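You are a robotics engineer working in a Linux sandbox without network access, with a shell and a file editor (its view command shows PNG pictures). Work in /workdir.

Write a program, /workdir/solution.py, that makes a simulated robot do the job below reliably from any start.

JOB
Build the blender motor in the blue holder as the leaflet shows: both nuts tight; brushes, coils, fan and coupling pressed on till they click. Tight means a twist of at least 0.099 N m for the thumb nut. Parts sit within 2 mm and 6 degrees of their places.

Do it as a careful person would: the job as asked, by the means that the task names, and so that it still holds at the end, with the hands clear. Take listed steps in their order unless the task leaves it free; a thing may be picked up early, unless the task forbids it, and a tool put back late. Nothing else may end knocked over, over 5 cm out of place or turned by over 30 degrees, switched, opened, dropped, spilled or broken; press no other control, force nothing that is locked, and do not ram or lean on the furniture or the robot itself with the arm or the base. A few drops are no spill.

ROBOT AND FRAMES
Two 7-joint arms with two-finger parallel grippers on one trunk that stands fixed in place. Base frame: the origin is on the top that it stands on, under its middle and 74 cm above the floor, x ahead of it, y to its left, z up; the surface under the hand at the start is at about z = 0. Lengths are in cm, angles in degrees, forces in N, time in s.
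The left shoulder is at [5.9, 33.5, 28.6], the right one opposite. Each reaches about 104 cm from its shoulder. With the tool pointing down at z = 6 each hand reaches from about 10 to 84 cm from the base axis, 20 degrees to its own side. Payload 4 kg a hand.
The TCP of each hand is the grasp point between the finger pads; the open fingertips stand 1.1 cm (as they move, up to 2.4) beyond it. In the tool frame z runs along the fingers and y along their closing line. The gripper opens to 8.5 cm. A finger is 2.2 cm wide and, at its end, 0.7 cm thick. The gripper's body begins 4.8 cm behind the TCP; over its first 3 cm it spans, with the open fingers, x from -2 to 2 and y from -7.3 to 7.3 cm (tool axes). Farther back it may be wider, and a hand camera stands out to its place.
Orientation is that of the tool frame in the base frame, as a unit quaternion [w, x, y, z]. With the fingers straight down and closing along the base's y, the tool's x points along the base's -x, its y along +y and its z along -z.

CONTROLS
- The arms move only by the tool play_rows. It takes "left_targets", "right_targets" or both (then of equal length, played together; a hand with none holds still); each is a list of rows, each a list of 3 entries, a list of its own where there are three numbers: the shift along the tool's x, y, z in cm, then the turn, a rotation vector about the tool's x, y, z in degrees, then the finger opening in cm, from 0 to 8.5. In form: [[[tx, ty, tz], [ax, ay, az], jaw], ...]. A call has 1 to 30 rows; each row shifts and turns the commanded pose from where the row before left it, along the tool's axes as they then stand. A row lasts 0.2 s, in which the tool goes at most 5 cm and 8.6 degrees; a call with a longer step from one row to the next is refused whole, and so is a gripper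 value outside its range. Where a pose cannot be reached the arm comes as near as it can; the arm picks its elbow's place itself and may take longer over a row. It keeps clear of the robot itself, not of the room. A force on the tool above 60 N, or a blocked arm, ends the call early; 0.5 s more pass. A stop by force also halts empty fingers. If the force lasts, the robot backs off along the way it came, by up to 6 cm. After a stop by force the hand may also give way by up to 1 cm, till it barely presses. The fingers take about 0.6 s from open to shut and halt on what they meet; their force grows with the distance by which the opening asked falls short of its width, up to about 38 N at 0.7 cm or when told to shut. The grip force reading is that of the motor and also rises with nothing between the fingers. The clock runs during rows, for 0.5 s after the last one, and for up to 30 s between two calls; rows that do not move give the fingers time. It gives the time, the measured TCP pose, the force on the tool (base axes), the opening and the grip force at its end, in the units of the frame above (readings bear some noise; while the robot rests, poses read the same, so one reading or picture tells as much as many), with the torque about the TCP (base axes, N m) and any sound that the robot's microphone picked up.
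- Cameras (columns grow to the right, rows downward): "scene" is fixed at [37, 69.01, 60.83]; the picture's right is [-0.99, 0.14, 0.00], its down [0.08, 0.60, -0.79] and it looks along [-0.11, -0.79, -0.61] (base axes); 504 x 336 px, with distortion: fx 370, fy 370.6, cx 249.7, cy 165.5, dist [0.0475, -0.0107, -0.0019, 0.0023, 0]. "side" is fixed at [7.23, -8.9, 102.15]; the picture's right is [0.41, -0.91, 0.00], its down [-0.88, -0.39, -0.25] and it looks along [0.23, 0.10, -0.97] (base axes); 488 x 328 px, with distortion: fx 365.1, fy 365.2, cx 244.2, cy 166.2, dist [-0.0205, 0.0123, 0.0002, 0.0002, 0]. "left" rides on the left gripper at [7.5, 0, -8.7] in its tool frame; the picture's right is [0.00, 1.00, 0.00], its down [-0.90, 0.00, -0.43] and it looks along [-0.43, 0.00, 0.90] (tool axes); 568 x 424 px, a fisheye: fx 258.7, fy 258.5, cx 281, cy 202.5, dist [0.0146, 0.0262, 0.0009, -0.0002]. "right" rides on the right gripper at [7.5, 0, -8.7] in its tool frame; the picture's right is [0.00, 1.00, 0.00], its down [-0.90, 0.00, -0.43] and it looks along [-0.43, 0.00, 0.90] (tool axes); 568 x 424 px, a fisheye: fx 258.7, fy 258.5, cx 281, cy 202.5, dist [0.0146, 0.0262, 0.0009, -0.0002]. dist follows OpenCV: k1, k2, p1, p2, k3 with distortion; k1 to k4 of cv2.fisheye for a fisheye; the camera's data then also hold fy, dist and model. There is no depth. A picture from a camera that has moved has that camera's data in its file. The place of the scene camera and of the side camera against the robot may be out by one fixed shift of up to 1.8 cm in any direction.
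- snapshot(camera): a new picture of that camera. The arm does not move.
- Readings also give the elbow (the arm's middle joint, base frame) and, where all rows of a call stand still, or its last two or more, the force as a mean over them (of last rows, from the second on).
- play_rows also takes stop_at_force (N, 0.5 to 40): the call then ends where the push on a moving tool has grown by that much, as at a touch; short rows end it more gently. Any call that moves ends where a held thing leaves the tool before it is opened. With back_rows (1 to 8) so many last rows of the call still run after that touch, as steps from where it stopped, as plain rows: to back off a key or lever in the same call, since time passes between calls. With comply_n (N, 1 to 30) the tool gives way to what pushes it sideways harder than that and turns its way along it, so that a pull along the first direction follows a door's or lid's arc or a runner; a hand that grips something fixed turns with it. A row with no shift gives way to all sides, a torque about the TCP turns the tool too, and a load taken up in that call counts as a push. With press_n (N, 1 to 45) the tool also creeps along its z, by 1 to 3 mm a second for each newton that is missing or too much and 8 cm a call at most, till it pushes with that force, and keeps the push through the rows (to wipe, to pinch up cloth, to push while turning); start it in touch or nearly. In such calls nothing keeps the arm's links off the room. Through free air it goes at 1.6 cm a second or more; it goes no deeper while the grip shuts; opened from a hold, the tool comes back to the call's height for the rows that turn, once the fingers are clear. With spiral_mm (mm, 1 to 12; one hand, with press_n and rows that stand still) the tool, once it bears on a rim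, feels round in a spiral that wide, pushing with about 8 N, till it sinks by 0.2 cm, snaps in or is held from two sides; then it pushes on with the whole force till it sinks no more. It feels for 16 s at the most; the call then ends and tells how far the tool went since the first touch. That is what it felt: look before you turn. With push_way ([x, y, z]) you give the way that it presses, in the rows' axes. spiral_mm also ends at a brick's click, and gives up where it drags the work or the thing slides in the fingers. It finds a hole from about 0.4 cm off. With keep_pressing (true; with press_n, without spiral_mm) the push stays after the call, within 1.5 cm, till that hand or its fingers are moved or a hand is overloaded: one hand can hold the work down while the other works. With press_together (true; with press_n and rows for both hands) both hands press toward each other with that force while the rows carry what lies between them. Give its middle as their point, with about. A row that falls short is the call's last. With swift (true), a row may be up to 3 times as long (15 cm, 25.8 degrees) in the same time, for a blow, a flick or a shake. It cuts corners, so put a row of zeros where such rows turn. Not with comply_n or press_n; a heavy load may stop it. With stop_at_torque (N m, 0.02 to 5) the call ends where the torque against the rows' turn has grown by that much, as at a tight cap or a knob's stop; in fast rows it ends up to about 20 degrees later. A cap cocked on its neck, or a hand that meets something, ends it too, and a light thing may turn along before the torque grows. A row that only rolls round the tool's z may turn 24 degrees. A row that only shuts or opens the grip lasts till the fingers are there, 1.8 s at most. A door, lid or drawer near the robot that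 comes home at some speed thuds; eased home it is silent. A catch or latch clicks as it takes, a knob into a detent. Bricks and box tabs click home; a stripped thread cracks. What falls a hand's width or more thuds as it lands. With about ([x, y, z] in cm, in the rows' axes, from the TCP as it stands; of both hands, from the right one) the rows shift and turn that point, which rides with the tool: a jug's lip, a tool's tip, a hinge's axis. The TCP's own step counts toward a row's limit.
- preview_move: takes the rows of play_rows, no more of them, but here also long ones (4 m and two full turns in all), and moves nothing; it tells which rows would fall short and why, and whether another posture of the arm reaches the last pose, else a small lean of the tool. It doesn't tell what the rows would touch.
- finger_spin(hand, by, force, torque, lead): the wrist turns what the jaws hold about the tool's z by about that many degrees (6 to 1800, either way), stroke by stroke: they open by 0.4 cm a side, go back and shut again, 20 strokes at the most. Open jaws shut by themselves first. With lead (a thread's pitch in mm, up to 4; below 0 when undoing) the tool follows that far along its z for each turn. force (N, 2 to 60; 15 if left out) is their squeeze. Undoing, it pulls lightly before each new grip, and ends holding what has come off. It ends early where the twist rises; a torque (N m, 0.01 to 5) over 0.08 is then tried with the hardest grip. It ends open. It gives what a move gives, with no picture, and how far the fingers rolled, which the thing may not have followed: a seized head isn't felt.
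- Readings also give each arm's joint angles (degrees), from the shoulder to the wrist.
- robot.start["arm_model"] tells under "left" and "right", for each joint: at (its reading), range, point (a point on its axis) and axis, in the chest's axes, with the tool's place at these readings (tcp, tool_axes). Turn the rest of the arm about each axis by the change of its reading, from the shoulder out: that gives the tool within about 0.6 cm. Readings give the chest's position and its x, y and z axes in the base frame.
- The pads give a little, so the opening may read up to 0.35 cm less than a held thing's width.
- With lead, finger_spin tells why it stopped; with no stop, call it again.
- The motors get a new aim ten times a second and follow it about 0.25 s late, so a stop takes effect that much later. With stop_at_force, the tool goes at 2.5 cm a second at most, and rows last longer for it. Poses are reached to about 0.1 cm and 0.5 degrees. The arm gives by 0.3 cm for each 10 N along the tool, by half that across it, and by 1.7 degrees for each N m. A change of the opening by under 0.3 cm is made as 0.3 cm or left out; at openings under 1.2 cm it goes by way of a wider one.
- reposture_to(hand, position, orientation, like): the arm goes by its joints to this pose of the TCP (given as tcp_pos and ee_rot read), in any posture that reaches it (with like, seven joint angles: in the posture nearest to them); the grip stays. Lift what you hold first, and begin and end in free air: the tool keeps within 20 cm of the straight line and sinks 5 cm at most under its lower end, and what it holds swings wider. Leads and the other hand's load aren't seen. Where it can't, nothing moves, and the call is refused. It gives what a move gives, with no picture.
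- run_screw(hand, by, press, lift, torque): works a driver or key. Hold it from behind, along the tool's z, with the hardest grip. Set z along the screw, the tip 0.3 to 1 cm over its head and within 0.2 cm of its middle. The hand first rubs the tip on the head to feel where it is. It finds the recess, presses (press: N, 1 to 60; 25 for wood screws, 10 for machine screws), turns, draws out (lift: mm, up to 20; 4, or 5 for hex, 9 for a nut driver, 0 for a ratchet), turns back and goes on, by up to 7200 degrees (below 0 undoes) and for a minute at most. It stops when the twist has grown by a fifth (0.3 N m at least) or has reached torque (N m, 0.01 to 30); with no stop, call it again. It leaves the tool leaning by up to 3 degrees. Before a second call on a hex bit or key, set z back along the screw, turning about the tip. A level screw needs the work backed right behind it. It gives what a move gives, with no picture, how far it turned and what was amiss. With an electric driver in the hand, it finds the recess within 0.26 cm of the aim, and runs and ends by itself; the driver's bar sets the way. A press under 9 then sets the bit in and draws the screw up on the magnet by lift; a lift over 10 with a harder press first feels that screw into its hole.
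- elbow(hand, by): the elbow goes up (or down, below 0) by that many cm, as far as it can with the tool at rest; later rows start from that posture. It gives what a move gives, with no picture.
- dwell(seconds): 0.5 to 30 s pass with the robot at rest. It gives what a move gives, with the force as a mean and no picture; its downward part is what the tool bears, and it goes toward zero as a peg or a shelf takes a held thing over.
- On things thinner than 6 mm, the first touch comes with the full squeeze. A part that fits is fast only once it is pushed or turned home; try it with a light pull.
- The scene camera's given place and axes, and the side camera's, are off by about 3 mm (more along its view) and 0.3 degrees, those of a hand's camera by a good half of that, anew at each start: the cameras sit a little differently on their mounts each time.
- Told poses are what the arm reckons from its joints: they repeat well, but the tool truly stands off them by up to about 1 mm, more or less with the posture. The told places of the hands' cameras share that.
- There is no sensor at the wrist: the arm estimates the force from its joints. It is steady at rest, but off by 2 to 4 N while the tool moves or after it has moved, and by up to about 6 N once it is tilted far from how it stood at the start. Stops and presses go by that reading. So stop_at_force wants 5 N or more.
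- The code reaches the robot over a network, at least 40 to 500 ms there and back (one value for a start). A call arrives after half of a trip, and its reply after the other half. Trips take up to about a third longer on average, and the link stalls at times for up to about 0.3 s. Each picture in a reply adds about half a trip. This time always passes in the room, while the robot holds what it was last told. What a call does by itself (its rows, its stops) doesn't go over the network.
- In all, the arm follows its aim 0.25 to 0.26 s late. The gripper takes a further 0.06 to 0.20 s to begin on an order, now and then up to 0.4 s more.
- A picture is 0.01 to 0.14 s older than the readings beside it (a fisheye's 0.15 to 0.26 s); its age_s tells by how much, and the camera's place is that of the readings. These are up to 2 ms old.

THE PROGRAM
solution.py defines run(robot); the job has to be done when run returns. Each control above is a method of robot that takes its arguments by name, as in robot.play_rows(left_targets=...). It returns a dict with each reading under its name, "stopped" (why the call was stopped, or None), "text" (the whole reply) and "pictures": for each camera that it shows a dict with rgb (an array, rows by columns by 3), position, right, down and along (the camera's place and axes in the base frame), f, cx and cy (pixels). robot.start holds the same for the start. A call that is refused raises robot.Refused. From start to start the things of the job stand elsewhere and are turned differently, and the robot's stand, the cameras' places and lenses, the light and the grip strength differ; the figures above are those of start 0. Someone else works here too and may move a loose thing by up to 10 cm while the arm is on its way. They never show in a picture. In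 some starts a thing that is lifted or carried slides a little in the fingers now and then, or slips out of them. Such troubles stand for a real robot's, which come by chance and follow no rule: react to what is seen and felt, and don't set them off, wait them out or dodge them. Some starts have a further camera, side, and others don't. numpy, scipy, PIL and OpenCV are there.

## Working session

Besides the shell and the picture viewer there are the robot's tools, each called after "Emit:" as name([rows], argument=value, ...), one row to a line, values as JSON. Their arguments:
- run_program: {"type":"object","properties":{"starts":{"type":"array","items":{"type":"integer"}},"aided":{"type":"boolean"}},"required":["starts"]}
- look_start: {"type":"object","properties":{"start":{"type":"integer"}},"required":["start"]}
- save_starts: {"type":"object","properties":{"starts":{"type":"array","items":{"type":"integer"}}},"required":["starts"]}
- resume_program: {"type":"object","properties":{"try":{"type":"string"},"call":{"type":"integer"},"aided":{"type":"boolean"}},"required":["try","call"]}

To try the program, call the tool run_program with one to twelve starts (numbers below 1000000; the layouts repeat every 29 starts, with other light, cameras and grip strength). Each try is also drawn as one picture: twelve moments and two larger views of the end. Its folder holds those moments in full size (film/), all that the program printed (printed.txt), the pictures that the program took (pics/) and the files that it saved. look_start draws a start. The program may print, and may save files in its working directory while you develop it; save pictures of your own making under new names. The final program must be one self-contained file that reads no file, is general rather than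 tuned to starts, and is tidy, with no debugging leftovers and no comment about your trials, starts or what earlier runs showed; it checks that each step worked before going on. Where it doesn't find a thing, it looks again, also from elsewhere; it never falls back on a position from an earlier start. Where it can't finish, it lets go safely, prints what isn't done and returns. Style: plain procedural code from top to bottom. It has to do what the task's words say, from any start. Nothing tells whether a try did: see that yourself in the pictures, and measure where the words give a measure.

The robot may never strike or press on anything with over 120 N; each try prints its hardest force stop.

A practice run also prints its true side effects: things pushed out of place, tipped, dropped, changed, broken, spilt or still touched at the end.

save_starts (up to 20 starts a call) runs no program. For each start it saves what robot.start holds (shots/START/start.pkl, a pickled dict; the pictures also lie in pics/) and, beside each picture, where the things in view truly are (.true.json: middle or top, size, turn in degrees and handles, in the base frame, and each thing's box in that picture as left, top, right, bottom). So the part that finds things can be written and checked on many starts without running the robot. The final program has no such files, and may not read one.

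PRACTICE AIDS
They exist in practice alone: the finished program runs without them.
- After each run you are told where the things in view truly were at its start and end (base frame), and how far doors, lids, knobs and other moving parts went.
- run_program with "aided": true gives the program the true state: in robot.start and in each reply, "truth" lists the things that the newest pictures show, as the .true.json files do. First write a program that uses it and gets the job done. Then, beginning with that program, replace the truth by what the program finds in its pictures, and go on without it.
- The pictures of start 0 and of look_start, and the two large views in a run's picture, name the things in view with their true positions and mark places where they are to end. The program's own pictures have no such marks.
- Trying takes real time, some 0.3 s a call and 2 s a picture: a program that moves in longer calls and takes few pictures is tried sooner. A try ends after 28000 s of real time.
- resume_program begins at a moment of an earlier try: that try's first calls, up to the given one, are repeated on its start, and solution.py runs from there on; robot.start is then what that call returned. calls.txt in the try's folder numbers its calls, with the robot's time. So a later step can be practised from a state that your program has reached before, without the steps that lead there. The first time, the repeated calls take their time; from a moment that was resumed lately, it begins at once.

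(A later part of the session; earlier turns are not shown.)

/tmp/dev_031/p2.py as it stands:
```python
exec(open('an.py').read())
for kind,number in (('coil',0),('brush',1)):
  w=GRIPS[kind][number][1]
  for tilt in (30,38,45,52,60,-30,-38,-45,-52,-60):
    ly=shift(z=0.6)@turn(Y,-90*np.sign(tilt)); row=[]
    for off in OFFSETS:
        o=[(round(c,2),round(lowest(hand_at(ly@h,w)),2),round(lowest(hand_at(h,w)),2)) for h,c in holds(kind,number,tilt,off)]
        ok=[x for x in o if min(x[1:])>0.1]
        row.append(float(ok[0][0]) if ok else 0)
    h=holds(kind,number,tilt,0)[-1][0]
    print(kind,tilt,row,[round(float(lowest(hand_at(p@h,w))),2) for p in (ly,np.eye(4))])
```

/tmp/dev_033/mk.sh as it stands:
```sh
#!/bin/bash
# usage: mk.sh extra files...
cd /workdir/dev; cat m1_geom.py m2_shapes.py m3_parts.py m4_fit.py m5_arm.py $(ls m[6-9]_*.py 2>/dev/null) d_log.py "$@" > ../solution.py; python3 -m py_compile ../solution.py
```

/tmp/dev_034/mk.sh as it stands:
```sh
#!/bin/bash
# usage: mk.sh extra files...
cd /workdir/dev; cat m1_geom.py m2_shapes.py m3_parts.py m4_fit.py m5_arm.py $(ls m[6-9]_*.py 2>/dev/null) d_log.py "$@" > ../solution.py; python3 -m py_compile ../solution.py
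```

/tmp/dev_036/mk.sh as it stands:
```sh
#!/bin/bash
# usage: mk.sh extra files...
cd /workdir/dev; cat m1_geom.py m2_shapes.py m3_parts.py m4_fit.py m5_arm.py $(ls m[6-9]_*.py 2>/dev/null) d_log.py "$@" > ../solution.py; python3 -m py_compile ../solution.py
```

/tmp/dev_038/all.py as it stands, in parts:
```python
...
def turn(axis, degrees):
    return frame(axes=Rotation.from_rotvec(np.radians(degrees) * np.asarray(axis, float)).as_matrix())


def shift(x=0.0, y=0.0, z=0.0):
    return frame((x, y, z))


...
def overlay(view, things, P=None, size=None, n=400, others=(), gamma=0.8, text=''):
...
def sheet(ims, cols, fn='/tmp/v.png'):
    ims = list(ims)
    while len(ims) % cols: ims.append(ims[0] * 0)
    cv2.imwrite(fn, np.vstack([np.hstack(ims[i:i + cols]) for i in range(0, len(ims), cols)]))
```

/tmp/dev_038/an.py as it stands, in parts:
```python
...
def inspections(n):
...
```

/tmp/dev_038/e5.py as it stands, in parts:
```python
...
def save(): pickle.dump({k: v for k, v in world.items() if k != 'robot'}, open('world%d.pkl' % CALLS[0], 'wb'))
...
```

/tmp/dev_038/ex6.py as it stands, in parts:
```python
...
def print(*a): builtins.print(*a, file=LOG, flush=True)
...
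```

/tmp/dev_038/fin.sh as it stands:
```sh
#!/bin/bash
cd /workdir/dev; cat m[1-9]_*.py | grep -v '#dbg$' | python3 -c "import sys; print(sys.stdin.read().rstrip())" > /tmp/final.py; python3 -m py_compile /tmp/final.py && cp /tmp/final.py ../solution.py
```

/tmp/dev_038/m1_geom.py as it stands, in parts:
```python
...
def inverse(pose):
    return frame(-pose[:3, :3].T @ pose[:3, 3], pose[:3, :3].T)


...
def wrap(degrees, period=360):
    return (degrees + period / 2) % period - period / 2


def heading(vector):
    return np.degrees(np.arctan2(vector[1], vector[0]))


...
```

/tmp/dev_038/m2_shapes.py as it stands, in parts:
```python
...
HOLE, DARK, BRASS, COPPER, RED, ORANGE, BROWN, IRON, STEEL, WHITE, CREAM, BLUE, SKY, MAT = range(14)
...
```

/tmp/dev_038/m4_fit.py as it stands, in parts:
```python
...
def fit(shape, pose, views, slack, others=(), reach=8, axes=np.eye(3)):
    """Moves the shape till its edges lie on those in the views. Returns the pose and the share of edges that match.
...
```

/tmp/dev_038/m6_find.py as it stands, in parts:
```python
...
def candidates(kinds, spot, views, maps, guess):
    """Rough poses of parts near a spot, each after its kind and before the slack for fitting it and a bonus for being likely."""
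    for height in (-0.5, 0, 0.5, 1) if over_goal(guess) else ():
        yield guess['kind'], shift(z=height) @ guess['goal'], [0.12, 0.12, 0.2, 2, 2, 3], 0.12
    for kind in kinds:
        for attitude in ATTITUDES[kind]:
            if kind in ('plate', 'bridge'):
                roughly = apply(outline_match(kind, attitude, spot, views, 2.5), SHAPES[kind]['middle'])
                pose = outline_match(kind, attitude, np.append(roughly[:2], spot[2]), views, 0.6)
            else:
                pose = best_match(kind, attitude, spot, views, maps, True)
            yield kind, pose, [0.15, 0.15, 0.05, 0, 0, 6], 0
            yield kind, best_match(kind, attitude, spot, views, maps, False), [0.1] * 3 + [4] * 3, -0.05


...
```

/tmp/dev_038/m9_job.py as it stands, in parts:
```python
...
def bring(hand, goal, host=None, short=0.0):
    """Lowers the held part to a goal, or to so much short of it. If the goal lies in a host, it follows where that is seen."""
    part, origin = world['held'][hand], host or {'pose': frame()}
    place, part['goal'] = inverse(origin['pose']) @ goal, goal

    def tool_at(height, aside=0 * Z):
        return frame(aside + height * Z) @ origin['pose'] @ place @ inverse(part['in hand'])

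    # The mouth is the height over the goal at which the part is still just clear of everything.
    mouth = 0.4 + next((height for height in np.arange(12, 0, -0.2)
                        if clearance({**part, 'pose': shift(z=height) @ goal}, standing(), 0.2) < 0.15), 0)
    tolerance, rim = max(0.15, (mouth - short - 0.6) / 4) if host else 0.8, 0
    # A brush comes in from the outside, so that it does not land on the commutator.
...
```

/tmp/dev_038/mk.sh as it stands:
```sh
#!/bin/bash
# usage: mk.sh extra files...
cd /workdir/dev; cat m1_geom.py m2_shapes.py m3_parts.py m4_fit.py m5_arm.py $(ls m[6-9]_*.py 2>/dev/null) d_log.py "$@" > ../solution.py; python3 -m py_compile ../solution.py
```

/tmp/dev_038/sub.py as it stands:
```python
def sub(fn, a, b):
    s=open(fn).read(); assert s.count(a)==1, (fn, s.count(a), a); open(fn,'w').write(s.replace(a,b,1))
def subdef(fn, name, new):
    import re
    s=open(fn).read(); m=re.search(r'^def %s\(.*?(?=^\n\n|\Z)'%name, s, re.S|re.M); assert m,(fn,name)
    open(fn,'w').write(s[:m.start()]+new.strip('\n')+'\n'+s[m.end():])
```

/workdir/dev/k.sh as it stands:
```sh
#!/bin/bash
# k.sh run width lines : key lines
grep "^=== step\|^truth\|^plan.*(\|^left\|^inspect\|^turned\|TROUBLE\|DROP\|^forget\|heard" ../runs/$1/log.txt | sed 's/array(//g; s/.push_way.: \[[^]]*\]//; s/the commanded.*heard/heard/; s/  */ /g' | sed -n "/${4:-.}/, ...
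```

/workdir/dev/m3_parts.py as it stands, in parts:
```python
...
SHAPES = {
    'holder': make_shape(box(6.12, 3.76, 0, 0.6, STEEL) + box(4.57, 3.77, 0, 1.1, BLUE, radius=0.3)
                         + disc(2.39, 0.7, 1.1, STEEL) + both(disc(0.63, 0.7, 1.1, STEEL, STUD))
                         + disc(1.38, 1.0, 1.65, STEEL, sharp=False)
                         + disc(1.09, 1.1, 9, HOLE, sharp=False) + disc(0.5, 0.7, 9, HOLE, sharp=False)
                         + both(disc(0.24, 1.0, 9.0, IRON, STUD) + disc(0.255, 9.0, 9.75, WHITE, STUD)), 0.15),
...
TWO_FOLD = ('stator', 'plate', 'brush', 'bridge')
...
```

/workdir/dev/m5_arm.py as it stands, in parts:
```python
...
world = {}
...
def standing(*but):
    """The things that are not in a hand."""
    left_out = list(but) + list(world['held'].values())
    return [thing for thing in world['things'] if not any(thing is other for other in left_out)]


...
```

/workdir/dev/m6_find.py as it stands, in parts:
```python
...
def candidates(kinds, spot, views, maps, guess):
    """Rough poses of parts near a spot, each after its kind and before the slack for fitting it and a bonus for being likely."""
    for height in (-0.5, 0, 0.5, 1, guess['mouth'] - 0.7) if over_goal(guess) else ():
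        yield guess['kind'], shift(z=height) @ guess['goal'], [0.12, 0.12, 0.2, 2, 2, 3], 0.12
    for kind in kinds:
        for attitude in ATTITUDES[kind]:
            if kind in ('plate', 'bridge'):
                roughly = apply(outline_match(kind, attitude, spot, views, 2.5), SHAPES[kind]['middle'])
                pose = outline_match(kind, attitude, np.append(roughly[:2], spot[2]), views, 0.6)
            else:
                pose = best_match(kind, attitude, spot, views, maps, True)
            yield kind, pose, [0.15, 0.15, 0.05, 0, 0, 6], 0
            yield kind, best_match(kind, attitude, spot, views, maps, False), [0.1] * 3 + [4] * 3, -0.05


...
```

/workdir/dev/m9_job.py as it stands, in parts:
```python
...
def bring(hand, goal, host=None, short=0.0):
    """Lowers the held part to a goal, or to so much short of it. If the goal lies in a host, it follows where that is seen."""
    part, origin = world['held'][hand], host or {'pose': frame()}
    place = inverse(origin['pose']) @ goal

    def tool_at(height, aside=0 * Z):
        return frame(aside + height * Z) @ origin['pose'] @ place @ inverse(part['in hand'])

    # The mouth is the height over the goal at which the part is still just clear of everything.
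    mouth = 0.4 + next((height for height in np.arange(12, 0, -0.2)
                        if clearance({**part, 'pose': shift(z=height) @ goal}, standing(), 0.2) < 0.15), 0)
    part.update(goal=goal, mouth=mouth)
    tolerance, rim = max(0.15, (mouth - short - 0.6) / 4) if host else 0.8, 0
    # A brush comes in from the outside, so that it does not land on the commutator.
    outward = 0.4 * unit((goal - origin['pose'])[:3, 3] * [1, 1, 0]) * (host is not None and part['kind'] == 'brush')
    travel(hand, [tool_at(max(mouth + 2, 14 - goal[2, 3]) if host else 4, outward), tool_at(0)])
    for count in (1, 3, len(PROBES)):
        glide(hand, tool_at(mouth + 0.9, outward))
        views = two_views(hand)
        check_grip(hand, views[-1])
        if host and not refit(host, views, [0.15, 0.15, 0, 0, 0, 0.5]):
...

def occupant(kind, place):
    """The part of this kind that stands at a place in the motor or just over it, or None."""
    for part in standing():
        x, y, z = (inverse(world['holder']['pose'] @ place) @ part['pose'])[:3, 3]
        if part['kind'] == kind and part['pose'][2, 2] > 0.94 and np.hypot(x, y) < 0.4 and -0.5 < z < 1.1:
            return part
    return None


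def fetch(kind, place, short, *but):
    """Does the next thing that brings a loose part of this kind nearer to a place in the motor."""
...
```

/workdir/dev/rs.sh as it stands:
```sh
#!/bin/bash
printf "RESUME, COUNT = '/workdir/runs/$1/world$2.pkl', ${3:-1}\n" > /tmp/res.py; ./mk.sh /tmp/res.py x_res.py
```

```bash
cd /workdir/dev; cat > t13.py <<'EOF'
exec(open('p2.py').read().split("if __name__")[0])
run,n=sys.argv[1],int(sys.argv[2])
kinds,spot,vs,T=inspections(run)[n]
if len(sys.argv)>4: spot=np.array(eval(sys.argv[4]),float)
sheet([overlay(v,[],P=spot,size=float(sys.argv[3]),n=420) for v in vs],3)
EOF
python3 t13.py 040_start367 18 5 "[55,10,8.5]"
```

```text
(no output)
```

View /tmp/v.png

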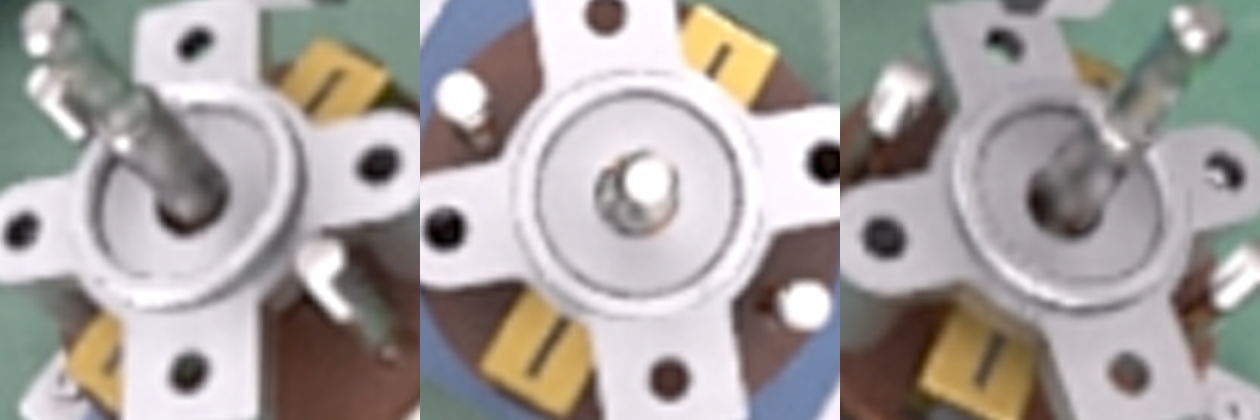

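```bash
cd /workdir/dev; python3 t13.py 045_start349 1 3; cp /tmp/v.png /tmp/v1.png; python3 t13.py 045_start349 0 3 "[47.8,5,9.5]"; python3 -c "
from PIL import Image
a,b=Image.open('/tmp/v1.png'),Image.open('/tmp/v.png'); c=Image.new('RGB',(a.width,a.height*2)); c.paste(a,(0,0)); c.paste(b,(0,a.height)); c.resize((945,630)).save('/tmp/v.png')"; grep "   ?" ../runs/045_start349/log.txt | head -8 | cut -c1-140; sed -n 1,110p m6_find.py
```

```text
   ? guess short spacer 0.303
   ? short spacer 0.12 [-0. -0.  1.] [47.77  4.65  5.78] match -0.265 q 0.36 0.148
   ? short spacer 0.12 [-0. -0.  1.] [47.89  4.72  6.15] match -0.296 q 0.344 0.218
   ? short spacer 0.12 [0. 0. 1.] [47.74  4.64  6.81] match -0.262 q 0.363 0.299
   ? short spacer 0.12 [-0.  0.  1.] [47.86  4.8   7.19] match -0.249 q 0.36 0.287
   ? short spacer 0.12 [0. 0. 1.] [47.65  4.93 10.14] match -0.102 q 0.367 0.394
   ? short spacer 0 [-0.  0.  1.] [48.17  4.27  7.19] match -0.164 q 0.383 0.286
   ? short spacer -0.05 [0.35 0.   0.94] [48.03  3.89  6.53] match -0.095 q 0.302 0.133
# ---------------------------------------------------------------- finding things by their colours

# For each material the mean and the spread of: log brightness, red over green, blue over green.
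COLOURS = np.float32([
    [0, 0, 0, 9, 9, 9],                         # HOLE
    [-1.6, 0, 0.03, 0.42, 0.1, 0.08],           # DARK
    [-0.8, 0.18, -0.38, 0.45, 0.17, 0.13],      # BRASS
    [-0.95, 0.5, -0.3, 0.4, 0.2, 0.13],         # COPPER
    [-0.65, 0.5, 0.02, 0.4, 0.25, 0.05],        # RED
    [-0.8, 0.62, -0.18, 0.33, 0.22, 0.12],      # ORANGE
    [-0.95, 0.38, -0.13, 0.25, 0.12, 0.05],     # BROWN
    [-1.0, 0.02, -0.04, 0.35, 0.08, 0.07],      # IRON
    [-0.45, -0.01, 0.01, 0.35, 0.06, 0.04],     # STEEL
    [-0.15, 0, 0, 0.24, 0.035, 0.035],          # WHITE
    [-0.2, 0.02, -0.06, 0.27, 0.035, 0.035],    # CREAM
    [-0.65, -0.19, 0.25, 0.2, 0.05, 0.06],      # BLUE
    [-0.5, -0.47, 0.25, 0.24, 0.08, 0.06],      # SKY
    [-0.72, -0.28, -0.17, 0.27, 0.07, 0.05],    # MAT
])
MAT_COLOUR = np.float32([0.39, 0.55, 0.455])
BENCH = np.array([[-6, -62], [106, 62]])      # the part of the bench that is searched


def mat_colour(view):
    """The colour of the green mat in a view, which tells its exposure and its colour cast."""
    pixels = np.stack(np.meshgrid(np.arange(20, 548, 6), np.arange(4, 270, 6)), -1).reshape(-1, 2)
    eye, ways, colours = view['pose'][:3, 3], rays(view, pixels), sample(view['image'], pixels)
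    spots = eye + ways * eye[2] / np.maximum(-ways[:, 2:], 1e-3)
    green = (colours[:, 1] > 1.15 * colours[:, 0]) & (colours[:, 1] > 1.03 * colours[:, 2]) & (colours[:, 1] > 0.15)
    middle_of_bench = (np.abs(spots[:, :2] - [50, 0]) < [50, 30]).all(1)
    usable = green & middle_of_bench if (green & middle_of_bench).sum() > 40 else green
    return np.median(colours[usable], 0) if usable.any() else MAT_COLOUR


def suitability(view):
    """How well each pixel suits each material, from 0 to 1 for the likeliest."""
    if 'suitability' not in view:
        red, green, blue = np.moveaxis(view['image'] * (MAT_COLOUR / mat_colour(view)), 2, 0)
        grey = (red + green + blue) / 3
        traits = np.stack([np.log(grey + 0.03), (red - green) / (grey + 0.1), (blue - green) / (grey + 0.1)], -1)
        odds = np.stack([(1 + (((traits - row[:3]) / row[3:]) ** 2).sum(-1) / 6) ** -2.25 / row[3:].prod() ** 0.5
                         for row in COLOURS])
        view['suitability'] = np.rint(255 * odds / odds.max(0)).astype(np.uint8)
    return view['suitability'] / np.float32(255)


def cover(view, things, materials=range(14)):
    """The pixels that the things' prisms of these materials cover, with a small margin."""
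    mask = np.zeros(view['image'].shape[:2], np.uint8)
    for thing in things:
        for prism, rim in zip(thing['shape']['solids'], thing['shape']['rims']):
            pixels = project(view, apply(thing['pose'], rim))
            pixels = pixels[np.linalg.norm(pixels - view['centre'], axis=1) < 1.35 * view['focal'][0]]
            if prism[8] in materials and len(pixels):
                cv2.fillConvexPoly(mask, cv2.convexHull(np.rint(pixels).astype(np.int32)), 1)
    return cv2.dilate(mask, np.ones((3, 3), np.uint8)) > 0


def unblocked(view, things=()):
    """1 for the pixels that show neither the hand, nor these things, nor the picture's dark corners."""
    rows, columns = np.indices(view['image'].shape[:2])
    mask = np.hypot(columns - view['centre'][0], rows - view['centre'][1]) < 1.05 * view['focal'][0]
    mask &= ~cover(view, view['hand'] + list(things))
    mask[[0, 1, -2, -1]] = False
    return mask.astype(np.float32)


def bench_grid(cell, height):
    xs, ys = (np.arange(low, high, cell, dtype=np.float32) for low, high in BENCH.T)
    return np.stack(np.meshgrid(xs, ys, [height], indexing='ij'), -1)[:, :, 0]


def mean_over_views(views, maps, points):
    """The mean of the maps' values at points. A map holds a weight in its last channel; nearer views count more."""
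    total = 0
    for view, values in zip(views, maps):
        seen = sample(values, project(view, points))
        nearness = np.minimum(45 ** 2 / ((points - view['pose'][:3, 3]) ** 2).sum(-1, keepdims=True), 1.5)
        weight = np.maximum(seen[..., -1:], 0) * nearness
        total = total + np.concatenate([seen[..., :-1] * weight, weight], -1)
    return total[..., :-1] / (total[..., -1:] + 0.3)


def pattern(kind, lean):
    """What a fixture with its contents shows from above: groups of points, each with a height, a material and a weight."""
    random, groups = np.random.default_rng(0), []
    pieces = [(kind, lean, 1.0)] + [(name, shift(*place), 0.4 / len(CONTENTS[kind]) ** 0.5) for name, *place in CONTENTS[kind]]
    for name, pose, weight in pieces:
        tops = SHAPES[name]['faces'][SHAPES[name]['faces'][:, 5] > 0.5]
        tops = tops[random.permutation(len(tops))[:int(120 * weight)]]
        groups += [(apply(pose, top[:3]), int(top[6]), weight / len(tops)) for top in tops]
    half = SHAPES[kind]['half'] + 1.0
    border = apply(lean, outline(box(half[0], half[1], 0, 0, MAT)[0], half[0] / 8)[0])
    return groups + [(point, MAT, 1 / len(border)) for point in border]


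def find_fixture(kind, views):
    """The place on the bench where a fixture matches the views best, and how well its edges fit there."""
    cell, margin, lean = 0.6, 50, LEANING if kind == 'leaflet' else np.eye(4)
    points, layers = pattern(kind, lean), {}
    keys = [(round(point[2]) if point[2] < 3 else 3 * round(point[2] / 3), material) for point, material, _ in points]
    for material in {material for _, material in keys}:
        maps = [np.dstack([suitability(view)[material], view['unblocked']]) for view in views]
        for key in {key for key in keys if key[1] == material}:
            layers[key] = np.pad(mean_over_views(views, maps, bench_grid(cell, key[0]))[..., 0].astype(np.float32), margin)
    grid, options = bench_grid(cell, 0), []
    for yaw in range(0, 360, 4):
        score, steps = 0, np.rint(apply(turn(Z, yaw), [point for point, _, _ in points]) / cell).astype(int) + margin
        for (i, j, _), key, (_, _, weight) in zip(steps, keys, points):
            score += weight * layers[key][i:i + grid.shape[0], j:j + grid.shape[1]]
```

View /tmp/v.png

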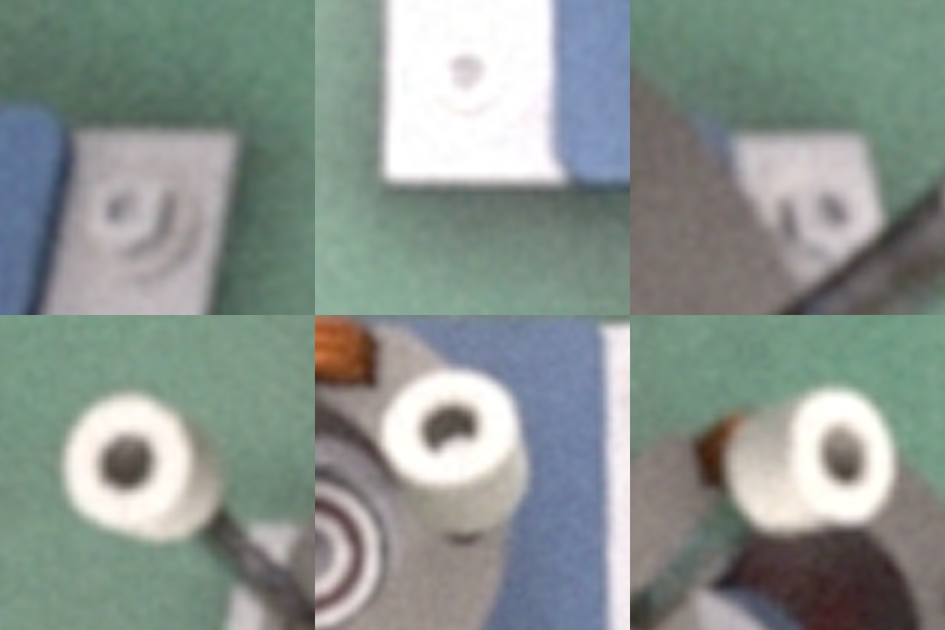

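```bash
cd /workdir/dev; sed -n 118,181p m6_find.py;  grep "   ?" ../runs/045_start349/log.txt | sed -n 14,21p | cut -c1-140; cat t11.py; cat > /tmp/q.py <<'EOF'
exec(open('/workdir/dev/p2.py').read().split("if __name__")[0])
kinds,spot,vs,T=inspections('045_start349')[0]
rnd=np.random.default_rng(0); res=[]
for k in range(40):
    p=shift(47.85+rnd.normal()*.15,4.95+rnd.normal()*.15,rnd.uniform(9,10.2))@turn(np.append(rnd.normal(size=2),0),7)
    pose,q=fit(SHAPES['short spacer'],p,vs,[0.15]*3+[6]*3,T,6); res.append((q,pose))
for q,p in sorted(res,key=lambda r:-r[0])[:6]: print(round(q,2),p[:3,3].round(2),p[:3,2].round(2))
print([t['pose'][:3,3] for t in T if t['kind']=='holder'])
EOF
python3 /tmp/q.py
```

```text
    return max(fits, key=lambda option: option[1])


def evidence(view, things):
    """For each material, by how much it explains each pixel better than the mat and the things do: from -1 to 1."""
    covers = np.array([cover(view, things, [material]) for material in range(len(COLOURS))])
    covers[MAT] = ~minimum_filter(covers.any(0), 9)
    values = suitability(view)
    values -= (values * covers).max(0)
    # On the white tray a pale part has no colour of its own, and shows only by its edges.
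    bare = cover(view, [new_thing('tray floor', world['white tray']['pose'])]) & ~maximum_filter(covers[DARK:WHITE].any(0), 3)
    grey = cv2.GaussianBlur(view['image'].mean(2), (0, 0), 0.8)
    detail = (maximum_filter(grey, 5) - minimum_filter(grey, 5)) / (maximum_filter(grey, 5) + 0.05)
    values[STEEL, bare] = values[WHITE, bare] = np.clip(8 * detail[bare] - 0.5, -0.5, 1)
    return values * view['unblocked']


def likely_spots(kind, views):
    """The spots where the views show something of this kind's colours that no known thing explains, the clearest first."""
    cell, things = 0.3, standing()
    materials = np.unique(SHAPES[kind]['solids'][:, 8]).astype(int)
    maps = [np.dstack([evidence(view, things)[materials].max(0), view['unblocked']]) for view in views]
    grids = np.array([bench_grid(cell, height) for height in (0.6, 1.2, 1.9)])
    relief = np.zeros(grids.shape[1:3], np.float32)
    for part in [thing for thing in things if thing['kind'] in BROAD]:
        points = apply(part['pose'], part['shape']['faces'][:, :3])
        cells = np.clip((points[:, :2] - BENCH[0]) / cell + 0.5, 0, np.array(relief.shape) - 1).astype(int)
        np.maximum.at(relief, tuple(cells.T), points[:, 2])
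    grids[..., 2] += relief
    size = max(0.3, 0.3 * SHAPES[kind]['reach']) / cell
    layers = [mean_over_views(views, maps, grid)[..., 0] for grid in grids]
    scores = np.array([cv2.GaussianBlur(layer, (0, 0), size) - cv2.GaussianBlur(layer, (0, 0), 4 * size) for layer in layers])
    peaks = (scores == maximum_filter(scores, (5, 7, 7))) & (scores > 0.3)
    spots, scores = grids[peaks], scores[peaks]
    free = np.all([gap_to(thing, spots) > 0.3 for thing in things if thing['kind'] in BULKY], 0)
    return [spots[index] for index in np.argsort(-scores) if free[index]]


@lru_cache(None)
def facets(kind):
    """Some points on a part's faces, their materials, directions all round, and how much each point shows in each direction."""
    shape, random = SHAPES[kind], np.random.default_rng(0)
    rows = shape['faces'][random.permutation(len(shape['faces']))[:240]]
    height, yaw = np.linspace(-0.99, 0.99, 100), 2.4 * np.arange(100)
    ways = np.column_stack([np.sqrt(1 - height ** 2) * np.cos(yaw), np.sqrt(1 - height ** 2) * np.sin(yaw), height])
    itself = [new_thing(kind, np.eye(4))]
    shown = np.array([np.maximum(rows[:, 3:6] @ way, 0) * ~hidden(rows[:, :3], 50 * way, itself) for way in ways])
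    return rows[:, :3].astype(np.float32), rows[:, 6].astype(int), ways, shown / shown.sum(1).mean()


def colour_match(kind, poses, views, maps, things=()):
    """How well the views' evidence speaks for a part at each of the poses, where the things don't hide it: from about -1 to 1."""
    (points, materials, ways, shown), total = facets(kind), 0
    spread = points @ poses[:, :3, :3].transpose(0, 2, 1) + poses[:, None, :3, 3]
    for view, values in zip(views, maps):
        eye = view['pose'][:3, 3]
        weights = shown[(((eye - spread.mean(1))[:, None] @ poses[:, :3, :3])[:, 0] @ ways.T).argmax(1)]
        if things:
            weights = weights * ~hidden(spread.reshape(-1, 3), eye, things).reshape(weights.shape)
        pixels = np.clip(np.rint(project(view, spread)), 0, np.array(values.shape[:0:-1]) - 1).astype(int)
        total += (values[materials, pixels[..., 1], pixels[..., 0]] * weights).sum(1)
    return total / len(views)


   ? short spacer -0.05 [0.4  0.   0.92] [47.99  3.96  6.79] match -0.078 q 0.389 0.219
   ? short spacer -0.05 [-0.  0.  1.] [47.64  4.93 10.08] match -0.091 q 0.368 0.196
   ? short spacer -0.05 [-0.  0.  1.] [47.64  4.93 10.12] match -0.095 q 0.365 0.215
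   ? short spacer -0.05 [ 0. -0.  1.] [47.64  4.93 10.12] match -0.094 q 0.366 0.216
   ? short spacer -0.05 [0. 0. 1.] [47.75  4.63  6.65] match -0.265 q 0.343 0.11
   ? short spacer -0.05 [0. 0. 1.] [47.74  4.63  6.86] match -0.255 q 0.364 0.137
   ? short spacer -0.05 [0. 0. 1.] [47.74  4.64  6.82] match -0.264 q 0.366 0.132
   ? short spacer 0 [-0.  0.  1.] [55.24  7.73  1.1 ] match 0.249 q 0.38 0.516
exec(open('t10.py').read().split('def judge')[0])
import time
for arg in sys.argv[1:]:
    run,_,only=arg.partition(':')
    for n,was,guess,I in cases(run):
        if only and n!=int(only): continue
        if was.startswith('None') and n>20 and not only and n%3: continue
        kinds,spot,vs,T=setup(I,n)
        if not vs: continue
        t0=time.time(); p=recognise(kinds,spot,vs,guess)
        same=p is None and was.startswith('None')
        if p is not None and not was.startswith('None'):
            k,m,u,d=eval(was.replace('nan','0'))
            same=k==p['kind'] and np.linalg.norm(np.subtract(m,middle(p)))<0.2 and (abs(u[2]-p['pose'][2,2])<0.1 if k not in TWO_FOLD else np.abs(np.abs(u)-np.abs(p['pose'][2,:3])).max()<0.1)
        print('same' if same else 'DIFF',run[-3:],n,'%.0fs'%(time.time()-t0),was.strip(),'->',p and (p['kind'],middle(p).round(2),p['pose'][2,:3].round(2),np.round(p['dbg'],2)),flush=True)
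0.51 [47.82  4.98  9.34] [ 0.16 -0.27  0.95]
0.5 [47.82  4.99  9.3 ] [ 0.14 -0.27  0.95]
0.5 [47.83  4.99  9.29] [ 0.13 -0.27  0.96]
0.49 [47.82  4.99  9.32] [ 0.15 -0.28  0.95]
0.49 [47.83  4.99  9.3 ] [ 0.13 -0.26  0.96]
0.48 [47.82  5.01  9.3 ] [ 0.13 -0.27  0.95]
[array([50.191,  4.981,  0.   ])]
```

```bash
cd /workdir/dev; cat > /tmp/ed.py <<'EOF'
from sub import *
sub('m6_find.py',"for height in (-0.5, 0, 0.5, 1, guess['mouth'] - 0.7) if","for height in (-0.5, 0, 0.5, 1) if")
sub('m9_job.py','''    part.update(goal=goal, mouth=mouth)
''','')
sub('m9_job.py','''    place = inverse(origin['pose']) @ goal
''','''    place, part['goal'] = inverse(origin['pose']) @ goal, goal
''')
sub('m6_find.py','''    covers[MAT] = ~minimum_filter(covers.any(0), 9)
''','''    covers[MAT] = ~minimum_filter(covers.any(0), 9)
    covers[WHITE] |= covers[STEEL]      # steel may glare white
''')
subdef('m9_job.py','occupant','''
def occupant(kind, place):
    """The part of this kind that stands the right way round at a place in the motor or just over it, or None."""
    for part in standing():
        offset = inverse(world['holder']['pose'] @ place) @ part['pose']
        (x, y, z), square = offset[:3, 3], kind not in TWO_FOLD or abs(wrap(heading(offset[:3, 0]), 180)) < 16
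        if part['kind'] == kind and square and offset[2, 2] > 0.94 and np.hypot(x, y) < 0.4 and -0.5 < z < 1.1:
            return part
    return None
''')
EOF
PYTHONPATH=.:$PYTHONPATH python3 /tmp/ed.py; grep -A2 "^def wrap\|^def heading" m1_geom.py; for r in ../runs/03[5-9]* ../runs/040* ../runs/045*; do [ -f $r/log.txt ] && grep "^inspect" $r/log.txt | grep -n "short spacer" | sed "s|^|$(basename $r):|" | cut -d: -f1,2 ; done | awk -F: '{print $1":"$2-1}' | tr '\n' ' ' > /tmp/l.txt; cat /tmp/l.txt; sed -n 1,30p t10.py
```

```text
def wrap(degrees, period=360):
    return (degrees + period / 2) % period - period / 2

--
def heading(vector):
    return np.degrees(np.arctan2(vector[1], vector[0]))

037_start228:5 039_start319:4 039_start324:14 039_start327:5 039_start339:5 039_start345:6 040_start349:9 040_start349:10 040_start349:11 040_start349:12 040_start349:13 040_start349:14 040_start357:7 040_start360:7 040_start360:8 040_start364:7 040_start367:14 040_start370:6 045_start349:1 045_start349:2 045_start349:3 045_start349:5 045_start349:6 045_start349:7 045_start349:8 exec(open('an.py').read())
import re
def cases(run):
    L=open(rundir(run)+'/log.txt').read().split('\n'); I=inspections(run); n=-1; lost=[]
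    for l in L:
        if l.startswith('=== step'):
            d=pickle.load(open(rundir(run)+'/world%s.pkl'%l.split()[-1],'rb'))[0]; lost=d['lost']
            for t in lost: t['shape']=SHAPES[t['kind']]
        if not l.startswith('inspect'): continue
        n+=1; guess=lost.pop() if lost else None
        yield n,l[l.index(']')+2:].replace('array',''),guess,I
def setup(I,n):
    kinds,spot,vs,T=I[n]; world.update(things=T,held={'left':None,'right':None})
    for t in T:
        if t['kind'] in CONTENTS: world[t['kind']]=t
    return kinds,spot,vs,T
def judge(kind,pose,slack,bonus,views,maps,things):
    pose,_=fit(SHAPES[kind],pose,views,slack,things,6)
    pose,quality=fit(SHAPES[kind],at_rest(kind,pose,things),views,[0.05,0.05,0,0,0,2],things,3)
    match=colour_match(kind,pose[None],views,maps,things)[0]
    return 0.5*min(match,0.6)+quality-0.5*abs(clearance(new_thing(kind,pose),things))+bonus,kind,pose,match,quality
def fmt(o): return '%s %s %s m%.2f q%.2f s%.2f'%(o[1],apply(o[2],SHAPES[o[1]]['middle']).round(1),o[2][2,:3].round(2),o[3],o[4],o[0])
if __name__=='__main__':
  for arg in sys.argv[1:]:
    run,_,only=arg.partition(':')
    for n,was,guess,I in cases(run):
        if only and n!=int(only) or not only and not was.startswith('None'): continue
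        kinds,spot,vs,T=setup(I,n)
        if not vs: continue
        maps=[evidence(v,T) for v in vs]
```

```bash
cd /workdir/dev; (python3 t11.py 037_start228:5 039_start319:4 039_start324:14 039_start327:5 039_start339:5 039_start345:6 040_start349:9 040_start349:10 > /tmp/a.txt 2>&1 &); python3 t11.py 040_start357:7 040_start360:7 040_start360:8 040_start364:7 040_start367:14 040_start370:6 045_start349:1 045_start349:3 045_start349:5 045_start349:7 > /tmp/b.txt 2>&1; sleep 3; cat /tmp/a.txt /tmp/b.txt | sed 's/array//g; s/  */ /g' | cut -c1-220
```

```text
same 228 5 4s ('short spacer', ([20.54, -3.91, 0.9 ]), ([-0., -0., 1.]), ([0.52, 0.68, 0.94])) -> ('short spacer', ([20.54, -3.91, 0.9 ]), ([-0., -0., 1.]), ([0.52, 0.68, 0.95]))
same 319 4 4s ('short spacer', ([ 24.9 , -32.11, 0.9 ]), ([0., 0., 1.]), ([0.72, 0.49, 0.79])) -> ('short spacer', ([ 24.9 , -32.11, 0.9 ]), ([0., 0., 1.]), ([0.72, 0.49, 0.8 ]))
same 324 14 4s ('short spacer', ([16.94, 11.37, 0.9 ]), ([0., 0., 1.]), ([0.61, 0.71, 1.01])) -> ('short spacer', ([16.94, 11.37, 0.9 ]), ([0., 0., 1.]), ([0.61, 0.71, 1.03]))
same 327 5 4s ('short spacer', ([12.94, 8.2 , 0.9 ]), ([0., 0., 1.]), ([0.65, 0.64, 0.94])) -> ('short spacer', ([12.94, 8.2 , 0.9 ]), ([0., 0., 1.]), ([0.65, 0.64, 0.95]))
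same 339 5 3s ('short spacer', ([51. , 17.29, 0.5 ]), ([-0., -0., 1.]), ([0.55, 0.68, 0.95])) -> ('short spacer', ([51. , 17.29, 0.5 ]), ([-0., -0., 1.]), ([0.55, 0.68, 0.97]))
same 345 6 4s ('short spacer', ([ 27.43, -30.38, 0.9 ]), ([-0., 0., 1.]), ([0.69, 0.71, 1.01])) -> ('short spacer', ([ 27.43, -30.38, 0.9 ]), ([-0., 0., 1.]), ([0.69, 0.71, 1.02]))
DIFF 349 9 3s ('short spacer', ([55.61, 7.7 , 1.16]), ([1., 0., 0.]), ([0.25, 0.46, 0.6 ])) -> None
same 349 10 4s ('short spacer', ([55.71, 8.23, 1.16]), ([1., 0., 0.]), ([9. , 0.43, 0.65])) -> ('short spacer', ([55.71, 8.23, 1.16]), ([1., 0., 0.]), ([9. , 0.43, 0.65]))
same 357 7 4s ('short spacer', ([18.09, 2.87, 0.9 ]), ([0., 0., 1.]), ([0.49, 0.66, 0.91])) -> ('short spacer', ([18.09, 2.87, 0.9 ]), ([0., 0., 1.]), ([0.49, 0.66, 0.91]))
same 360 7 5s ('short spacer', ([ 25.02, -12.33, 6.22]), ([0., 0., 1.]), ([-0.02, 0.61, 0.72])) -> ('short spacer', ([ 25.02, -12.33, 6.22]), ([0., 0., 1.]), ([-0.09, 0.61, 0.69]))
same 360 8 5s ('short spacer', ([25.02, -7.81, 6.28]), ([-0., -0., 1.]), ([-0.07, 0.63, 0.7 ])) -> ('short spacer', ([25.02, -7.81, 6.28]), ([-0., -0., 1.]), ([-0.13, 0.63, 0.67]))
same 364 7 5s ('short spacer', ([47.75, 4.93, 6.25]), ([ 0., -0., 1.]), ([0.04, 0.6 , 0.73])) -> ('short spacer', ([47.75, 4.93, 6.25]), ([ 0., -0., 1.]), ([-0.02, 0.6 , 0.7 ]))
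same 367 14 5s ('short spacer', ([57.32, 10. , 6.17]), ([0., 0., 1.]), ([0.05, 0.64, 0.78])) -> ('short spacer', ([57.32, 10. , 6.17]), ([0., 0., 1.]), ([-0.03, 0.64, 0.74]))
same 370 6 3s ('short spacer', ([21.52, 2.56, 0.9 ]), ([-0., 0., 1.]), ([0.47, 0.53, 0.78])) -> ('short spacer', ([21.52, 2.56, 0.9 ]), ([-0., 0., 1.]), ([0.47, 0.53, 0.78]))
DIFF 349 1 4s ('short spacer', ([55.38, 7.78, 1.16]), ([ 1., -0., -0.]), ([0.27, 0.4 , 0.55])) -> None
DIFF 349 3 2s ('short spacer', ([55.45, 2.34, 1.16]), ([ 1., -0., 0.]), ([0.28, 0.51, 0.66])) -> None
DIFF 349 5 2s ('short spacer', ([44.59, 7.7 , 1.16]), ([ 1., -0., 0.]), ([0.26, 0.46, 0.6 ])) -> None
DIFF 349 7 2s ('short spacer', ([55.45, 2.3 , 1.16]), ([1., 0., 0.]), ([0.27, 0.48, 0.63])) -> None
```

```bash
cd /workdir/dev; cat ../runs/03[5-9]*/log.txt ../runs/040*/log.txt 2>/dev/null | grep "^   colours" | awk '{k=$2; if(k=="long"||k=="short"){k=k"_sp"}; m=$NF; n[k]++; if(m<-0.1) lo[k]++; if(m<-0.25) l2[k]++; if(m<-0.45) l3[k]++} END{for(k in n) print k,n[k],lo[k]+0,l2[k]+0,l3[k]+0}'; cat ../runs/03[5-9]*/log.txt ../runs/040*/log.txt 2>/dev/null | grep "^   colours \(bearing\|bridge\|rotor\)" | awk '$NF<-0.05' | sort -k4 -n | head -20
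for r in ../runs/03[5-9]* ../runs/040*; do [ -f $r/log.txt ] && grep "^inspect" $r/log.txt | grep -n "'bearing'\|'bridge'\|'rotor'" | sed "s|^|$(basename $r):|" | cut -d: -f1,2 ; done | awk -F: '{print $1":"$2-1}' > /tmp/l.txt; wc -l /tmp/l.txt
```

```text
short_sp 30 1 0 0
rotor 32 0 0 0
fan 23 0 0 0
nut 36 2 2 2
plate 8 1 0 0
long_sp 21 3 3 1
stator 51 0 0 0
bearing 52 4 1 0
coupling 3 0 0 0
bridge 24 0 0 0
brush 80 0 0 0
coil 74 2 2 2
   colours bearing 0.528 -0.267
   colours bearing 0.516 -0.173
   colours bearing 0.504 -0.103
   colours bearing 0.42 -0.102
41 /tmp/l.txt
```

```bash
cd /workdir/dev; cat > /tmp/ed.py <<'EOF'
from sub import *
sub('m6_find.py','''    covers[WHITE] |= covers[STEEL]      # steel may glare white
''','')
sub('m6_find.py','''    values -= (values * covers).max(0)
''','''    values -= (values * covers).max(0)
    values[WHITE, covers[STEEL]] = np.minimum(values[WHITE, covers[STEEL]], 0)      # steel may glare white
''')
EOF
PYTHONPATH=.:$PYTHONPATH python3 /tmp/ed.py; python3 t11.py 040_start360:8 045_start349:1 045_start349:3 045_start349:5 045_start349:7 | sed 's/array//g; s/  */ /g' | cut -c1-220; grep "=== step bridge" ../runs/040_start367/log.txt; ./rs.sh 040_start367 1120
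```

```text
same 360 8 3s ('short spacer', ([25.02, -7.81, 6.28]), ([-0., -0., 1.]), ([-0.07, 0.63, 0.7 ])) -> ('short spacer', ([25.02, -7.81, 6.28]), ([-0., -0., 1.]), ([-0.13, 0.63, 0.67]))
DIFF 349 1 2s ('short spacer', ([55.38, 7.78, 1.16]), ([ 1., -0., -0.]), ([0.27, 0.4 , 0.55])) -> None
DIFF 349 3 2s ('short spacer', ([55.45, 2.34, 1.16]), ([ 1., -0., 0.]), ([0.28, 0.51, 0.66])) -> None
DIFF 349 5 2s ('short spacer', ([44.59, 7.7 , 1.16]), ([ 1., -0., 0.]), ([0.26, 0.46, 0.6 ])) -> None
DIFF 349 7 2s ('short spacer', ([55.45, 2.3 , 1.16]), ([1., 0., 0.]), ([0.27, 0.48, 0.63])) -> None
=== step bridge 0 call 1103
=== step bridge 1 call 1120
```

Emit:
resume_program(try="040_start367", call=1120, aided=true)

```text
start 367: the program ran to its end; ended at 1835 s after 50 calls; force stops 0; side effects: none; picture: runs/046_start367/film.png
truly, at the start (base frame, cm): wound stator middle [84.2, 12.8, 2.5], turned -179.0 degrees; wound rotor middle [55.1, -2.6, 6.7], turned 173.0 degrees; brush plate middle [74.2, 12.6, 1.3], turned -179.0 degrees; bridge bracket middle [84.5, 3.3, 1.6], turned -179.0 degrees; shaft bearing middle [37.0, 10.2, 0.8], turned 180.0 degrees; long spacer middle [30.5, 10.2, 1.4], turned -180.0 degrees; short spacer middle [24.0, 10.2, 0.9], turned -180.0 degrees; shaft bearing middle [37.0, 4.0, 0.8], turned 180.0 degrees; long spacer middle [30.5, 4.0, 1.4], turned -180.0 degrees; short spacer middle [24.0, 4.0, 0.9], turned -180.0 degrees; thumb nut middle [37.0, -2.2, 1.1], turned -180.0 degrees; carbon brush middle [63.3, 13.4, 0.6], turned 1.0 degrees; choke coil middle [20.0, -8.9, 0.6], turned 9.0 degrees; thumb nut middle [30.5, -2.2, 1.1], turned -180.0 degrees; carbon brush middle [40.5, 22.2, 0.6],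 turned 58.0 degrees; choke coil middle [50.6, 18.5, 0.6], turned -50.0 degrees
truly, at the end (base frame, cm): wound stator middle [55.1, 10.0, 4.4], turned 0.0 degrees; wound rotor middle [55.0, 10.0, 6.8], turned -166.0 degrees; brush plate middle [55.0, 10.0, 6.9], turned -180.0 degrees; bridge bracket middle [55.0, 10.0, 8.2], turned 180.0 degrees; shaft bearing middle [55.0, 10.0, 1.5], turned 134.0 degrees; shaft bearing middle [37.0, 4.0, 0.8], turned 180.0 degrees; long spacer middle [57.3, 10.0, 2.1], turned 107.0 degrees; short spacer middle [57.3, 10.0, 6.2], turned -177.0 degrees; thumb nut middle [37.0, -2.2, 1.1], turned 180.0 degrees; carbon brush middle [55.0, 11.9, 7.4], turned 0.0 degrees; choke coil middle [20.0, -8.9, 0.6], turned 9.0 degrees; thumb nut middle [30.5, -2.2, 1.1], turned 180.0 degrees; carbon brush middle [55.0, 8.2, 7.4], turned 0.0 degrees; choke coil middle [50.6, 18.5, 0.6], turned -50.0 degrees; cooling fan middle [74.5, 3.1, 0.9], turned -179.0 degrees; star coupling middle [24.0, -2.2, 1.3], turned 180.0 degrees
done
```

```bash
cd /workdir/dev; ./k.sh 046_start367 130 40; ./rs.sh 040_start367 372
```

```text
=== step bridge 0 call 1120
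inspect [55.02 9.92 8.25] ('bridge', [55.07, 9.84, 8.3 ]), [-0., 0., 1.]), [0.07, 0.76, 0.79]))
plan bridge ('right', [0.15, 5.6 , 1. , 0.9 ]), 'to', [55., 10., 7.]), [0., 0., 1.]))
truth bridge bracket off [-0.04 0.03 -0.09] tilt 0 yaw 180.0 z [7.1, 9.4] | host [0.1 0. 3.8] tilt 0 [2.3, 6.5]
left [0.06 0.01 0.04] mouth 3.0 0 0
truth bridge bracket off [-0.04 0.03 -0.09] tilt 0 yaw 180.0 z [7.1, 9.4] | host [0.1 0. 3.8] tilt 0 [2.3, 6.5]
truth bridge bracket off [0.04 0.04 0.05] tilt 0 yaw 180.0 z [7.1, 9.4] | host [0.1 0. 3.8] tilt 0 [2.3, 6.5]
=== step bridge 1 call 1170
```

Emit:
resume_program(try="040_start367", call=372, aided=true)

```text
start 367: the program ran to its end; ended at 738 s after 44 calls; force stops 0; side effects: none; picture: runs/047_start367/film.png
truly, at the start (base frame, cm): wound stator middle [84.2, 12.8, 2.5], turned -179.0 degrees; wound rotor middle [55.1, -2.6, 6.7], turned 173.0 degrees; brush plate middle [74.2, 12.6, 1.3], turned -179.0 degrees; bridge bracket middle [84.5, 3.3, 1.6], turned -179.0 degrees; shaft bearing middle [37.0, 10.2, 0.8], turned 180.0 degrees; long spacer middle [30.5, 10.2, 1.4], turned -180.0 degrees; short spacer middle [24.0, 10.2, 0.9], turned -180.0 degrees; shaft bearing middle [37.0, 4.0, 0.8], turned 180.0 degrees; long spacer middle [30.5, 4.0, 1.4], turned -180.0 degrees; short spacer middle [24.0, 4.0, 0.9], turned -180.0 degrees; thumb nut middle [37.0, -2.2, 1.1], turned -180.0 degrees; carbon brush middle [63.3, 13.4, 0.6], turned 1.0 degrees; choke coil middle [20.0, -8.9, 0.6], turned 9.0 degrees; thumb nut middle [30.5, -2.2, 1.1], turned -180.0 degrees; carbon brush middle [40.5, 22.2, 0.6], turned 58.0 degrees; choke coil middle [50.6, 18.5, 0.6], turned -50.0 degrees
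truly, at the end (base frame, cm): wound stator middle [55.0, 10.0, 4.4], turned 0.0 degrees; wound rotor middle [55.1, -2.6, 6.7], turned 173.0 degrees; brush plate middle [74.2, 12.6, 1.3], turned -179.0 degrees; bridge bracket middle [84.5, 3.3, 1.6], turned -179.0 degrees; shaft bearing middle [55.0, 10.0, 1.5], turned 135.0 degrees; short spacer middle [24.0, 10.2, 0.9], turned 180.0 degrees; shaft bearing middle [37.0, 4.0, 0.8], turned 180.0 degrees; long spacer middle [57.2, 10.0, 2.1], turned 107.0 degrees; short spacer middle [24.0, 4.0, 0.9], turned 180.0 degrees; carbon brush middle [63.3, 13.4, 0.6], turned 1.0 degrees; thumb nut middle [30.5, -2.2, 1.1], turned 180.0 degrees; carbon brush middle [40.5, 22.2, 0.6], turned 58.0 degrees; choke coil middle [50.6, 18.5, 0.6], turned -50.0 degrees; cooling fan middle [74.5, 3.1, 0.9], turned -179.0 degrees; star coupling middle [24.0, -2.2, 1.3], turned 180.0 degrees; front bracket middle [55.0, 10.0, 5.2], turned -180.0 degrees
done
```

```bash
cd /workdir/dev; ./k.sh 047_start367 130 40
```

```text
=== step stator 0 call 372
inspect [84.17 12.73 1.4 ] ('stator', [84.06, 13.32, 2.5 ]), [ 0., -0., 1.]), [0.62, 0.67, 1.02]))
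plan stator ('left', [6.06, 4.7 , 0.75, 0.9 ]), 'to', [55., 10., 2.]), [0., 0., 1.]))
turned stator [-0.16 0. -0.23] [-0.05 -5.66 -0.04] 0.466 0.843
truth wound stator off [-0.01 0.06 -0.05] tilt 0 yaw 0.0 z [2.3, 6.5] | host [0. 0. 0.] tilt 0 [2.3, 6.5]
left [-0.01 -0.01 0.05] mouth 7.0 0 0
truth wound stator off [-0.01 0.06 -0.05] tilt 0 yaw 0.0 z [2.3, 6.5] | host [0. 0. 0.] tilt 0 [2.3, 6.5]
truth wound stator off [ 0. 0.07 -0.03] tilt 0 yaw 0.0 z [2.3, 6.5] | host [0. 0. 0.] tilt 0 [2.3, 6.5]
=== step stator 1 call 416
```

```bash
cd /workdir/dev; ./fin.sh; python3 lint.py; awk 'length>130' /tmp/final.py; cp /tmp/final.py /tmp/solution_048_pre.py; rm -rf /tmp/dev_048; mkdir /tmp/dev_048; cp m?_*.py /tmp/dev_048; ./mk.sh x_drop.py; df -h /workdir | tail -1
```

```text
unused top ['run']
/dev/vda        252G   30G   52G  37% /
```

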